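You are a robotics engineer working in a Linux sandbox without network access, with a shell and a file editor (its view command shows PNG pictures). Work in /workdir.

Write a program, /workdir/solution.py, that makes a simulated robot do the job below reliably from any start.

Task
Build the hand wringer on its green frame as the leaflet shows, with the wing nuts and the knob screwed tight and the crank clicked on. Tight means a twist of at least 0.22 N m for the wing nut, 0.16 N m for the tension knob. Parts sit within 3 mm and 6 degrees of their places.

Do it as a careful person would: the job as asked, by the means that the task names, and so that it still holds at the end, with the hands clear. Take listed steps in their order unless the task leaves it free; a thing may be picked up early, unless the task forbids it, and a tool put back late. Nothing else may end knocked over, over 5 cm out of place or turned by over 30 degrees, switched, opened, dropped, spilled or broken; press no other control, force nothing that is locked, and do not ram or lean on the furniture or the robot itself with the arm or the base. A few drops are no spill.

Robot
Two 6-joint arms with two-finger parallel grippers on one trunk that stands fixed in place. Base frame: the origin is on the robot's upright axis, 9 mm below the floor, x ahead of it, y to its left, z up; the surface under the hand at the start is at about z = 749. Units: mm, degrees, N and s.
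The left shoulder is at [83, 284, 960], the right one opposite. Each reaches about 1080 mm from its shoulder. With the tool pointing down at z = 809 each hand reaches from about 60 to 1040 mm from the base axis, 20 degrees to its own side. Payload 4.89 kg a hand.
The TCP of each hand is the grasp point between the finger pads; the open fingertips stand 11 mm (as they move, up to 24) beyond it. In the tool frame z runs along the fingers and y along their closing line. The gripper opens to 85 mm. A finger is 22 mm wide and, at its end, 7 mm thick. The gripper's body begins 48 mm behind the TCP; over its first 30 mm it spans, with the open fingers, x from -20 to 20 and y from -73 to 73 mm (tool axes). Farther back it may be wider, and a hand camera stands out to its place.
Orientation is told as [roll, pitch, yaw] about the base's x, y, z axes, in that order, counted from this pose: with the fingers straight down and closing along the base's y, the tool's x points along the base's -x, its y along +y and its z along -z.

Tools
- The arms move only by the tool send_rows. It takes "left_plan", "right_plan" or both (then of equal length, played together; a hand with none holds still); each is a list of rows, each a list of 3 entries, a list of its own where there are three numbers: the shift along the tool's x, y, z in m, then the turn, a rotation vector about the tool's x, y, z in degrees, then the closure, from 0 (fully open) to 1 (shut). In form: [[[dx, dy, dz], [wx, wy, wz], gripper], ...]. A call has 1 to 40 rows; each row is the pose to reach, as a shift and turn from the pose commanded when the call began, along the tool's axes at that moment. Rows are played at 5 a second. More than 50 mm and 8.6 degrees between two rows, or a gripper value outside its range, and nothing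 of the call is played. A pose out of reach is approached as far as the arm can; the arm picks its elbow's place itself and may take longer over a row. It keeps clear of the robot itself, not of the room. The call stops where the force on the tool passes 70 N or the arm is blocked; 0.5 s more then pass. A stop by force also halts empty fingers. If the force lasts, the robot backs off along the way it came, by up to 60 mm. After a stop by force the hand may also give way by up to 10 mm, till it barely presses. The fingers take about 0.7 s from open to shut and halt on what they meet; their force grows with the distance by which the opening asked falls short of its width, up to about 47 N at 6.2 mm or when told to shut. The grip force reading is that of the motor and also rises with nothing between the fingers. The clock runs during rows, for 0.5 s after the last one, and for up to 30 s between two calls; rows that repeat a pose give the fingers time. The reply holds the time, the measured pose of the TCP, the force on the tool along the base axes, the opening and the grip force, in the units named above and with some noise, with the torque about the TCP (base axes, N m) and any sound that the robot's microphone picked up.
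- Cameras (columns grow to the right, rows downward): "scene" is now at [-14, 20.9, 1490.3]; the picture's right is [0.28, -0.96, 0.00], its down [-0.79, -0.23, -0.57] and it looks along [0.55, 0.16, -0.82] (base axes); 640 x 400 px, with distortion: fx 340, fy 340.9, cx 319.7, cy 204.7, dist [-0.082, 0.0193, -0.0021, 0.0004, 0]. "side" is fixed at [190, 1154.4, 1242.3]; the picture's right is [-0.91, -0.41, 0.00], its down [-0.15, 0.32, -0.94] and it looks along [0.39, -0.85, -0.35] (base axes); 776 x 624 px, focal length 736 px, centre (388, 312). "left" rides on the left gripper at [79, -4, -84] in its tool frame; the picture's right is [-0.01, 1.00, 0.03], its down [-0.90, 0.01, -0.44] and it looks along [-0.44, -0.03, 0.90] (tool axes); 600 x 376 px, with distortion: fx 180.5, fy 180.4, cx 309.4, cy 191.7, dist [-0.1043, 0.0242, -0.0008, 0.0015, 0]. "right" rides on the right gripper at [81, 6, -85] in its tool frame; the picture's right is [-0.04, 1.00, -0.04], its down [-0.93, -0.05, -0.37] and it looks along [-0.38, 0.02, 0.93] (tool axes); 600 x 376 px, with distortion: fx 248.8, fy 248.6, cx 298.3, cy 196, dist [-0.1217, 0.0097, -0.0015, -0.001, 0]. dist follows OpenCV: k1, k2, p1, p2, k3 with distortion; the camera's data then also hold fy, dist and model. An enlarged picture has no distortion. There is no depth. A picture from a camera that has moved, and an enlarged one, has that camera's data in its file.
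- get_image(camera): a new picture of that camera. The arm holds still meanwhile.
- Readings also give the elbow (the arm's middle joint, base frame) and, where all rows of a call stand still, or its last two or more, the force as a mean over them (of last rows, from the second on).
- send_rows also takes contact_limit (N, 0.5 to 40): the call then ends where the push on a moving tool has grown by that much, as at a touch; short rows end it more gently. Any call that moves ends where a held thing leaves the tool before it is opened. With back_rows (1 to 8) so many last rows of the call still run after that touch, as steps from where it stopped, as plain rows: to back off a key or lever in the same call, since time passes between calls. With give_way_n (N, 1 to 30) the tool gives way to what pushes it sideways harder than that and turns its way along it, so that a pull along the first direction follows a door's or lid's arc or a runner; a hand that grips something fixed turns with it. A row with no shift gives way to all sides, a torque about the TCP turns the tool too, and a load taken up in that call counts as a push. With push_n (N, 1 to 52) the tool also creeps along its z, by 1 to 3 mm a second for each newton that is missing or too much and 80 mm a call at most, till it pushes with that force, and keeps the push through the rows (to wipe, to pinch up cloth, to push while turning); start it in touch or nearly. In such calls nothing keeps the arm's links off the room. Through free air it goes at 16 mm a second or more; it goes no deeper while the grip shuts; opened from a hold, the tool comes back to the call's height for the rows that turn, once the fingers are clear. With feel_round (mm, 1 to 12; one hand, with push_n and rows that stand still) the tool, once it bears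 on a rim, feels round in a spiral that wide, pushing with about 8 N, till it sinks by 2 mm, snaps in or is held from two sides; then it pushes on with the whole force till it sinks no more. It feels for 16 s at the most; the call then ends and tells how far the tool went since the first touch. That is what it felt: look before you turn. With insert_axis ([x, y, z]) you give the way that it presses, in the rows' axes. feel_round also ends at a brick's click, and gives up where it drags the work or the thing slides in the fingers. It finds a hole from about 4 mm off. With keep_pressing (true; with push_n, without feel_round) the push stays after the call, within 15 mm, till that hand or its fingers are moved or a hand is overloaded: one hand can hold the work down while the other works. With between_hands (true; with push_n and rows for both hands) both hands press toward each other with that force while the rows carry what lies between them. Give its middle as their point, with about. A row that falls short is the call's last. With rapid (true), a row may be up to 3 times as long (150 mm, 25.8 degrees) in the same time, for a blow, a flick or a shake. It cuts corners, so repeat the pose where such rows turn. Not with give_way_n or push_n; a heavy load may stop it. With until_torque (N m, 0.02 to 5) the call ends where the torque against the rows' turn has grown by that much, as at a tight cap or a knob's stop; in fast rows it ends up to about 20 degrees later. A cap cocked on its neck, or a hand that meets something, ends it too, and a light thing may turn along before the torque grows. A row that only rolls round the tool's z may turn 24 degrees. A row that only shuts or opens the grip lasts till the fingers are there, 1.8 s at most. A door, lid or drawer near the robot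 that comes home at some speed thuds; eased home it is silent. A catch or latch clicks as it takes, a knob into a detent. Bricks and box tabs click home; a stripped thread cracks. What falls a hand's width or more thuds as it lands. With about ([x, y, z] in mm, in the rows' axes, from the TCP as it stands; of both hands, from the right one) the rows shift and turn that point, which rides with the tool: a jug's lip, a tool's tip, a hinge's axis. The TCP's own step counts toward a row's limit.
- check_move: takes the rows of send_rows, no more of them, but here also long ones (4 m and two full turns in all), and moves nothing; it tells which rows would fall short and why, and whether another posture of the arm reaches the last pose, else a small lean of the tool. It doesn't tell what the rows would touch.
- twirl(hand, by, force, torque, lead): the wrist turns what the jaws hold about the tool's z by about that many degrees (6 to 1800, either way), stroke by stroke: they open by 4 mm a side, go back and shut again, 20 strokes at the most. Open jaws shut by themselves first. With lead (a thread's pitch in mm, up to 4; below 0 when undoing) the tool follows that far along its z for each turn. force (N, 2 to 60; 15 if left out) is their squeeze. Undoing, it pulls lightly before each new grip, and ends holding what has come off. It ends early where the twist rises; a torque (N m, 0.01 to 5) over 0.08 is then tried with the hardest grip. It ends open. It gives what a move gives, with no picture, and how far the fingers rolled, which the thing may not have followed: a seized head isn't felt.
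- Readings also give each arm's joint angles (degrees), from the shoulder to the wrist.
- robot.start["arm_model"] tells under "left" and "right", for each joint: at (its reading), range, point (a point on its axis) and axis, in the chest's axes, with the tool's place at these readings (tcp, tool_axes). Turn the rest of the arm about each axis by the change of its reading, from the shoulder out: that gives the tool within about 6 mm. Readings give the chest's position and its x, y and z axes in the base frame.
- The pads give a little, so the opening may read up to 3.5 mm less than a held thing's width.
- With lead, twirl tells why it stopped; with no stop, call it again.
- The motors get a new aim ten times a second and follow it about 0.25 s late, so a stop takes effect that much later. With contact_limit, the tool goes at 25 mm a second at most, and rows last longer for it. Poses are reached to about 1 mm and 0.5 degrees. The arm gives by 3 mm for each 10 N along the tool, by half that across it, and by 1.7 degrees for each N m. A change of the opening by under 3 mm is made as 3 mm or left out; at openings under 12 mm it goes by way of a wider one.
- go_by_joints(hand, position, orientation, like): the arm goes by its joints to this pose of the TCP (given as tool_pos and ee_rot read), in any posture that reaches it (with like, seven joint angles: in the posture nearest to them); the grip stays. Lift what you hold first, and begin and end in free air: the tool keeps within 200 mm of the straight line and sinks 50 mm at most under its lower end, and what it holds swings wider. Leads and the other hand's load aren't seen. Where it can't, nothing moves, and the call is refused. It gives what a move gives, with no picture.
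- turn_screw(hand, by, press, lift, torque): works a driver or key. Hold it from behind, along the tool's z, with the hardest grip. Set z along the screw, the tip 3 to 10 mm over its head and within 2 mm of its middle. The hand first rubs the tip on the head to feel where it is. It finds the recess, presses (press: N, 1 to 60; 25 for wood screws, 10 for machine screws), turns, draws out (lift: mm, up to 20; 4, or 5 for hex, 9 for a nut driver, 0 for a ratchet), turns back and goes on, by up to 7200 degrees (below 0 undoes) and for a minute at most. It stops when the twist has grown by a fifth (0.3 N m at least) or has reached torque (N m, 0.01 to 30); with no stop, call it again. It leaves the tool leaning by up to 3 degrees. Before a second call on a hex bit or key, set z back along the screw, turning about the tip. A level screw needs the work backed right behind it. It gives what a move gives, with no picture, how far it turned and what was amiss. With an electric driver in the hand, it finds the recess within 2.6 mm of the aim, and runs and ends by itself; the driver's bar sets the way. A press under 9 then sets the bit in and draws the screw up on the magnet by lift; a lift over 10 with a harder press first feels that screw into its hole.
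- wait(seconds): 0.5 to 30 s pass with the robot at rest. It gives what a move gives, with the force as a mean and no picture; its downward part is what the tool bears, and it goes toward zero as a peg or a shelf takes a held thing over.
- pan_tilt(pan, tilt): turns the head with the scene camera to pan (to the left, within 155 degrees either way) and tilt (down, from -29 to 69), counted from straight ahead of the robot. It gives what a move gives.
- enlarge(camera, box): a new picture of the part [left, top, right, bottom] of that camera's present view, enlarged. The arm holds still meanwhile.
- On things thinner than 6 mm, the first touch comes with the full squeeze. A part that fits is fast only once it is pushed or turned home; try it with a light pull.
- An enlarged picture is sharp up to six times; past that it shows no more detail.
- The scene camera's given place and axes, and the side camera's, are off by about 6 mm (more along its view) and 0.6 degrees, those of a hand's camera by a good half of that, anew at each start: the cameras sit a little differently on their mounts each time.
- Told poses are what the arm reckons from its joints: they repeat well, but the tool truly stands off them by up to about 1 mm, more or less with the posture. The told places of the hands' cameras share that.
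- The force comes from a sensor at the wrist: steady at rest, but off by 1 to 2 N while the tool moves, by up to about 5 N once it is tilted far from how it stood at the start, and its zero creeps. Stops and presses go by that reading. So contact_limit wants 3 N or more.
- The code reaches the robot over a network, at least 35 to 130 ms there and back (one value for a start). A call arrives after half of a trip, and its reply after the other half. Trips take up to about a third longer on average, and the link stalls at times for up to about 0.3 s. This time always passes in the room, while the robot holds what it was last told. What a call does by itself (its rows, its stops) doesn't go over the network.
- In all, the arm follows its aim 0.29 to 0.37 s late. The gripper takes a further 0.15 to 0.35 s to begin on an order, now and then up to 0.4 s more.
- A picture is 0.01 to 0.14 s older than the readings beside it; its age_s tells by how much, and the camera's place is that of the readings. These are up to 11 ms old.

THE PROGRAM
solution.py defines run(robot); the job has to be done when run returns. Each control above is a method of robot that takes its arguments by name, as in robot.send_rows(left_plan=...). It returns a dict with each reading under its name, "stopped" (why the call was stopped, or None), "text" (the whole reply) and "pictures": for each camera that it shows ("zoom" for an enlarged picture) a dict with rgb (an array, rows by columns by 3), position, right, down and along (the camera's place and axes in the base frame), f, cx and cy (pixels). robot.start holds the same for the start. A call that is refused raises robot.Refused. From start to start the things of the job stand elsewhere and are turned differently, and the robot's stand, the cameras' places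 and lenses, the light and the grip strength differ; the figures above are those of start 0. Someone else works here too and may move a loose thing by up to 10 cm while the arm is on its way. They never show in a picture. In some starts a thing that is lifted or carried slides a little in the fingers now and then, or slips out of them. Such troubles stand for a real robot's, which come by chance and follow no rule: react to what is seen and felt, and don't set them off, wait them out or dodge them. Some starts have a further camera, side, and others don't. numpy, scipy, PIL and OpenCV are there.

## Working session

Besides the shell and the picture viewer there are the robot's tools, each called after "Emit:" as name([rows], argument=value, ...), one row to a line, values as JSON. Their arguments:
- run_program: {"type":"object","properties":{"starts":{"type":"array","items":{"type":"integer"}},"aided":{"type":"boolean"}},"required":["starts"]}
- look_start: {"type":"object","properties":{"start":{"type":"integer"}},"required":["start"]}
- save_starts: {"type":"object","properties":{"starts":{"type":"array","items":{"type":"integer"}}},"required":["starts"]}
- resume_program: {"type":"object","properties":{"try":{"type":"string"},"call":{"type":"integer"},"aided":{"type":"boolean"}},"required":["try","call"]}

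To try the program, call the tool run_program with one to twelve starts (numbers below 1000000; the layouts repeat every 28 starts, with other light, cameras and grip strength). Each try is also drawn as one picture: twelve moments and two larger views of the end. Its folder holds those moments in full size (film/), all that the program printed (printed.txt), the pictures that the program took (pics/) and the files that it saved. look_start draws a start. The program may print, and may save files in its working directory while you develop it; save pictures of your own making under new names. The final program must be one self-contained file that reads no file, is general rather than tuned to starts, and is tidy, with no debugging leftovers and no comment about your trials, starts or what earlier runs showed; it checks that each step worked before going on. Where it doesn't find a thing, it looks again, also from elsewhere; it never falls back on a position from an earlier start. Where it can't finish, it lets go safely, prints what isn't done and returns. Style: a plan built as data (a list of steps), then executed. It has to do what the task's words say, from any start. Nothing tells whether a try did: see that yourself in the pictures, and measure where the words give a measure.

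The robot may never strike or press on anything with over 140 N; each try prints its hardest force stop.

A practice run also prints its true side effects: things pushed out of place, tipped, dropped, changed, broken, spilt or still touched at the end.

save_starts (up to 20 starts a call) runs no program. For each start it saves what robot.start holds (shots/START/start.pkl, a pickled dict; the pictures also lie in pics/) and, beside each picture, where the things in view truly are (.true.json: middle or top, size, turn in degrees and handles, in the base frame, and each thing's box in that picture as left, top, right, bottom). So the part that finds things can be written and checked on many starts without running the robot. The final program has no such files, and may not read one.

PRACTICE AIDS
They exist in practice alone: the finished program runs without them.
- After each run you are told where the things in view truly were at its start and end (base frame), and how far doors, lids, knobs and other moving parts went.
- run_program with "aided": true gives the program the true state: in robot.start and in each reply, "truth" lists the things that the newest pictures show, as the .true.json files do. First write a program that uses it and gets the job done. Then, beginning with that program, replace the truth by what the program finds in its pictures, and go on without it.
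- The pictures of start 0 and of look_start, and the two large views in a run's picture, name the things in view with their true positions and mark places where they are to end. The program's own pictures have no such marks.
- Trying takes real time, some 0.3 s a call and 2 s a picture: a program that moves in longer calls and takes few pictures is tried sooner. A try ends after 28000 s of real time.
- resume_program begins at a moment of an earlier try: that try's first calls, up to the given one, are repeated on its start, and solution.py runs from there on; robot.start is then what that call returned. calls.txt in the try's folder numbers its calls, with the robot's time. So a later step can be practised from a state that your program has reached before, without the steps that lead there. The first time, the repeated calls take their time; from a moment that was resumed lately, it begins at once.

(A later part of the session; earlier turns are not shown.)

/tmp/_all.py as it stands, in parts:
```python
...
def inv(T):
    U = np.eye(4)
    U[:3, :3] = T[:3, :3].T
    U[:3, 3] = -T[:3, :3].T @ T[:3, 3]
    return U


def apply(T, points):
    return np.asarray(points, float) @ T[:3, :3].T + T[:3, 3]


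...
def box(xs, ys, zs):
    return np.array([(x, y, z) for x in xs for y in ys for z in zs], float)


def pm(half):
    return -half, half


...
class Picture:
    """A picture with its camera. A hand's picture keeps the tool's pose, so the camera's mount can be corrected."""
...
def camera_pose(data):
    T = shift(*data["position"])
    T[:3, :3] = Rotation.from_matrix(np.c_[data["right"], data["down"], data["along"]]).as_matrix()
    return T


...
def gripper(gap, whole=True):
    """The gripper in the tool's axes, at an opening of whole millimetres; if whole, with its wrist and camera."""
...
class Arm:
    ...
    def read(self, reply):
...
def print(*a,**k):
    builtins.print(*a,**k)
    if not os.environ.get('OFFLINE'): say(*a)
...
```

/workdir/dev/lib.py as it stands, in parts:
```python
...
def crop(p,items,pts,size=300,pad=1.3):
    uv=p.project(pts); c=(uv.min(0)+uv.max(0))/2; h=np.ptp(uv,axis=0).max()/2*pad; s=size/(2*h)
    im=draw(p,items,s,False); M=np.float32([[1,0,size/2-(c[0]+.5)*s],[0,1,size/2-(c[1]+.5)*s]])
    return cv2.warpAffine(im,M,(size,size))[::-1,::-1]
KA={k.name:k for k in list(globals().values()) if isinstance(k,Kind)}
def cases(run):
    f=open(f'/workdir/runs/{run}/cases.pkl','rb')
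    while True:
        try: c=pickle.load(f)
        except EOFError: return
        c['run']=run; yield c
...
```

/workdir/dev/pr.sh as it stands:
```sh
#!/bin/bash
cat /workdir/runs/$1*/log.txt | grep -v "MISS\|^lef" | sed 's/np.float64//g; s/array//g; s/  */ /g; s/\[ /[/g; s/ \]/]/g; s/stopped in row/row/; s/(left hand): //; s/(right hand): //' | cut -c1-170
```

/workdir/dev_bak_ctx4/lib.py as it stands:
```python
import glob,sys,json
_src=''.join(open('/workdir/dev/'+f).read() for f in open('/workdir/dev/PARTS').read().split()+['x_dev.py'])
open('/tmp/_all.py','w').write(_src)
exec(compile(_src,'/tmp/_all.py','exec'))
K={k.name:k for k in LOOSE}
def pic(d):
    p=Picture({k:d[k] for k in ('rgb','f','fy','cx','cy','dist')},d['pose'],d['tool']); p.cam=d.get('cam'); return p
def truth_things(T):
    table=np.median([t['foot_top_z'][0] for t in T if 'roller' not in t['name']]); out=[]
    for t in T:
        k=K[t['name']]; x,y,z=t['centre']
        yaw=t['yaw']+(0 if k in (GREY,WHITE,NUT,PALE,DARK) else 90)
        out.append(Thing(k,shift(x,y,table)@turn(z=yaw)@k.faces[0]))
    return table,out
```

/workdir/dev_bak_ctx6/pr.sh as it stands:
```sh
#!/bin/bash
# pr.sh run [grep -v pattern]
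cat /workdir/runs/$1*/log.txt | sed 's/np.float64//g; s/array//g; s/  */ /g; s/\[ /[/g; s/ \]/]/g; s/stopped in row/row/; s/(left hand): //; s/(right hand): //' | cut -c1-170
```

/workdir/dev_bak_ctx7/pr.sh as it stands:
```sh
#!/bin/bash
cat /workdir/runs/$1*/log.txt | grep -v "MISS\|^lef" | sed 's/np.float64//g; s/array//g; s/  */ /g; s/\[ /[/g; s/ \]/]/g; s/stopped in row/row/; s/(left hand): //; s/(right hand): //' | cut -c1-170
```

```bash
cd /workdir/dev; ./pr.sh 034_start210 | head -10 | cut -c1-140; cat > t_cal.py <<'E'
# per run and arm: error of 'locate' fits against truth
exec(open('lib.py').read())
for R in sys.argv[1:]:
    run=R.rstrip('/').split('/')[-1]; E={'left':[],'right':[]}
    for c in cases(run):
        T=c['truth']; T=T.get('things') if isinstance(T,dict) else T
        if c['what']!='locate' or 'roller' in c['kind'] or 'nut' in c['kind']: continue
        k=apply(c['after'],KA[c['kind']].shape.corners); k=(k.min(0)+k.max(0))/2
        d=[np.array(t['centre'])-k for t in T or [] if t.get('name')==c['kind']]
        if d and np.linalg.norm(min(d,key=np.linalg.norm))<15: E[c['arm']].append(min(d,key=np.linalg.norm))
    print(run,*[(a,len(e),np.median(e,0).round(1).tolist(),np.std(e,0).round(1).tolist()) for a,e in E.items() if e])
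E
python3 t_cal.py ../runs/034_*
```

```text
frame view left 0.88 0 [780.26 268.97 735.96 0.16 -0.47 -4.64]
frame view left 0.86 0 [779.57 262.64 737.41 0.04 0.09 -4.49]
frame view left 0.91 0 [785.6 267.71 736.89 0.02 -0.32 -4.35]
frame view left 0.85 0 [786.92 273.57 739.86 0.22 -0.32 -4.38]
frame view right 0.89 0 [778.18 268.24 743.91 0.28 -0.17 -4.23]
frame view right 0.84 0 [778.79 271.22 743.33 0.3 -0.19 -4.05]
frame view right 0.85 0 [780.22 271.8 743.54 0.19 -0.12 -4.09]
frame view right 0.81 0 [782.17 272.24 743.87 0.04 -0.12 -4.2]
calibrated [2.64 1.59 -5.91 0.33 -0.3 0.49 -0.57 0.73 1.97 0.38 -0.48 0.33] 0.74 [781.6 269. 741.95 0. 0. -4.87]
leaflet [((0.74), ([927.33, -69.64, -3.56]))]
034_start209 ('left', 43, [-0.6, -0.2, 0.6], [0.5, 0.3, 0.5]) ('right', 5, [-0.0, -0.5, 0.7], [0.4, 0.2, 0.5])
034_start210 ('left', 28, [-1.4, -0.8, -0.5], [1.2, 0.8, 0.6]) ('right', 3, [-2.4, -1.4, 0.1], [2.4, 0.9, 0.6])
034_start211 ('left', 14, [0.0, -0.2, 1.0], [0.5, 0.4, 0.7]) ('right', 10, [0.2, 0.4, 0.8], [0.5, 0.4, 0.7])
034_start212 ('left', 27, [0.2, -0.4, 0.3], [0.5, 0.5, 0.6]) ('right', 7, [0.8, -0.5, 0.5], [0.9, 0.6, 0.6])
034_start213 ('left', 29, [0.4, 0.8, 2.9], [1.3, 0.6, 0.9]) ('right', 12, [-0.2, -0.1, 1.9], [0.6, 1.5, 0.5])
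034_start214 ('left', 20, [0.5, -0.4, 1.1], [0.6, 2.2, 0.6]) ('right', 4, [0.3, -1.1, 0.4], [0.4, 0.3, 0.4])
034_start215 ('left', 28, [0.3, 0.1, 1.3], [0.7, 0.6, 0.6]) ('right', 5, [1.6, -0.3, 0.8], [0.6, 0.3, 0.5])
034_start216 ('left', 35, [-0.2, 0.3, 0.3], [0.4, 0.3, 0.4]) ('right', 9, [-0.1, -0.2, 0.2], [0.5, 0.7, 0.2])
```

```bash
cd /workdir/dev; cat > /tmp/d8.py <<'E'
exec(open('lib.py').read())
rows=[]
for run,hand in (('034_start210',0),('034_start210',1),('034_start216',0),('034_start213',0),('034_start211',1)):
    st=pickle.load(open(f'../runs/{run}/state_cal.pkl','rb')); m,tm=st['arms'][hand][:2]; n=('left','right')[hand]
    f=glob.glob(f'../runs/{run}/pics/000_{n}.png')[0]; d=json.load(open(f[:-3]+'json')); d['rgb']=np.array(Image.open(f).convert('RGB'))
    tool=camera_pose(d)@inv(tm); p=Picture(d,tool@m,tool)
    rows.append(np.vstack([crop(p,[(gripper(85,False),tool)],apply(tool,box(pm(11),(s*42.5,s*55),(-28,11))),320,1.2) for s in (1,-1)]))
Image.fromarray(np.hstack(rows)).save('/tmp/a.jpg',quality=92)
E
python3 /tmp/d8.py
```

```text
(no output)
```

View /tmp/a.jpg

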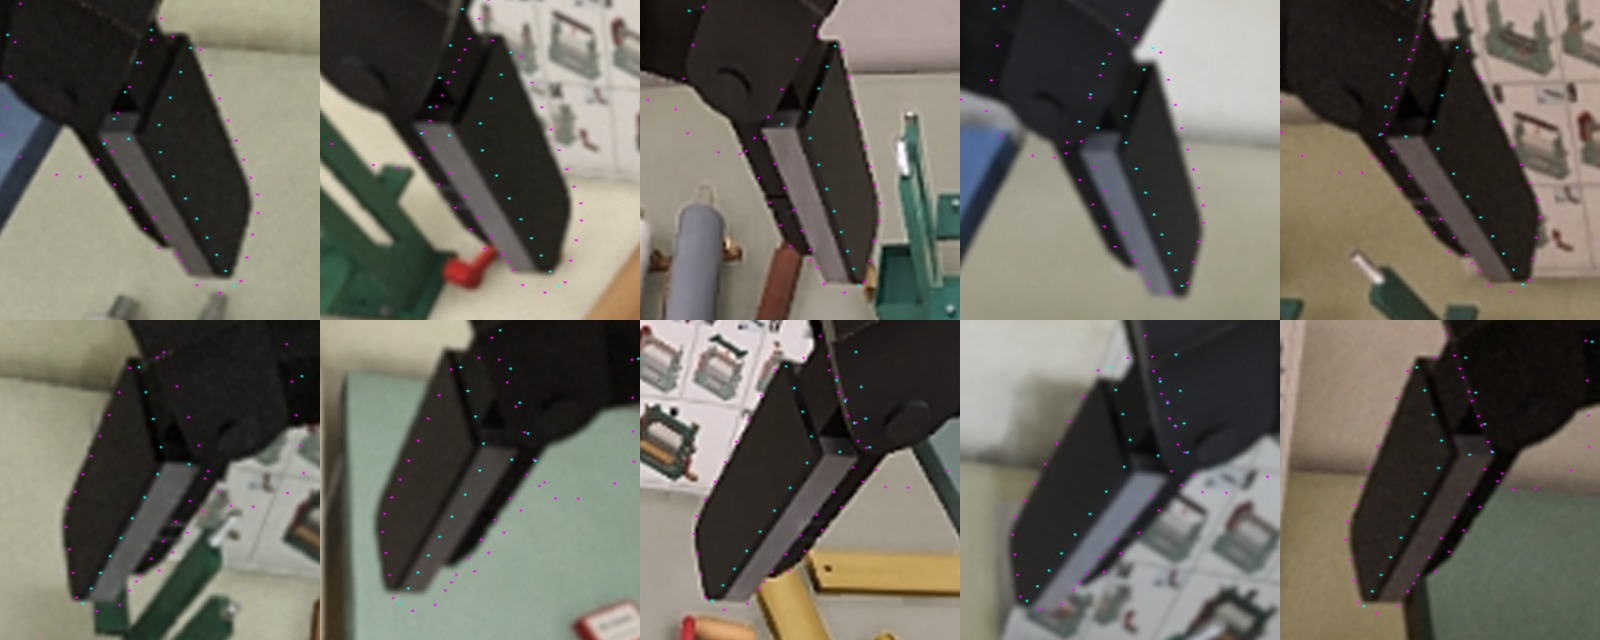

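```bash
cd /workdir; wc -l dev/p*.py dev/x_dev.py; cat dev/PARTS; ls runs | tail -20
```

```text
[ctx3] leaflet = A3 420x297 leaning back 30 deg (top 150 behind foot, 258 high); grid lines: x -201..201 step 67.2, from foot 8, 94.5, 182, 269 along slope. cradle = H: rails at y=+-55 (10 wide), x +-72, ~14 high; rollers 80 apart.
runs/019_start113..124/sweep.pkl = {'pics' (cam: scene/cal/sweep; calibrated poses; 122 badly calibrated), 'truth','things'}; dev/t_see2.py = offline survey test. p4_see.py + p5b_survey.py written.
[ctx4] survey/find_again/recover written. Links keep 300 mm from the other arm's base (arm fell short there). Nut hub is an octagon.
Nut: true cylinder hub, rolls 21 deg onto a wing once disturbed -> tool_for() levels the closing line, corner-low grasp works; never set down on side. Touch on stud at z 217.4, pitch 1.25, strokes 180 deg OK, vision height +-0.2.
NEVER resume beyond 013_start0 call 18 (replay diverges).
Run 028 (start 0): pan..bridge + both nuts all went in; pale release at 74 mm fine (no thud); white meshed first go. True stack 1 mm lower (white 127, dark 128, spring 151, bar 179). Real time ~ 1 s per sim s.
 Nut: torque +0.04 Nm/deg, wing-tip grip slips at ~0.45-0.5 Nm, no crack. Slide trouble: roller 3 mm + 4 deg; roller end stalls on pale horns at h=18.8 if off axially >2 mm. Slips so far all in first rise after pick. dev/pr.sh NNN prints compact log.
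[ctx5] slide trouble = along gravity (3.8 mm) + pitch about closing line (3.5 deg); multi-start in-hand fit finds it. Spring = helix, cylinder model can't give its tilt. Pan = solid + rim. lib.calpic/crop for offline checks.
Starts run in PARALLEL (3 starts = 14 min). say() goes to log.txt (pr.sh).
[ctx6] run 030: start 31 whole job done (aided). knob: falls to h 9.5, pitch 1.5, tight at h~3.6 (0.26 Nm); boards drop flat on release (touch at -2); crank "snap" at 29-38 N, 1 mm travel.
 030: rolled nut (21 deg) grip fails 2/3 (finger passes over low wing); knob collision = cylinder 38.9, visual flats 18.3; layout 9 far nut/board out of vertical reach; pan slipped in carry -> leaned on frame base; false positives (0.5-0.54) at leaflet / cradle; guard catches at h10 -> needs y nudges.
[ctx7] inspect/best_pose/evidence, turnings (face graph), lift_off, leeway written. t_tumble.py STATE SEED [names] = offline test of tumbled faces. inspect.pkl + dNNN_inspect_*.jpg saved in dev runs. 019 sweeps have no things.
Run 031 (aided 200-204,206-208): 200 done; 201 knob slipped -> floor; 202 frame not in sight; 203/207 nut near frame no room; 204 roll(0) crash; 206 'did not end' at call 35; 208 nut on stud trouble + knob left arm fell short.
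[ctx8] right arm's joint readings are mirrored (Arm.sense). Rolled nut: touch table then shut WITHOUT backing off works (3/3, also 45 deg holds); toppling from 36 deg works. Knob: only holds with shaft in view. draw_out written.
   361 dev/p1_geom.py
   262 dev/p2_parts.py
   198 dev/p3_robot.py
   244 dev/p4_see.py
   188 dev/p5_world.py
   234 dev/p5b_survey.py
   342 dev/p6_hand.py
   372 dev/p7_job.py
     7 dev/plot.py
    86 dev/x_dev.py
  2294 total
p1_geom.py p2_parts.py p3_robot.py p4_see.py p5_world.py p5b_survey.py p6_hand.py p7_job.py
031_start206
031_start207
031_start208
032_start204
033_start209
033_start210
033_start211
033_start212
033_start213
033_start214
033_start215
033_start216
034_start209
034_start210
034_start211
034_start212
034_start213
034_start214
034_start215
034_start216
```

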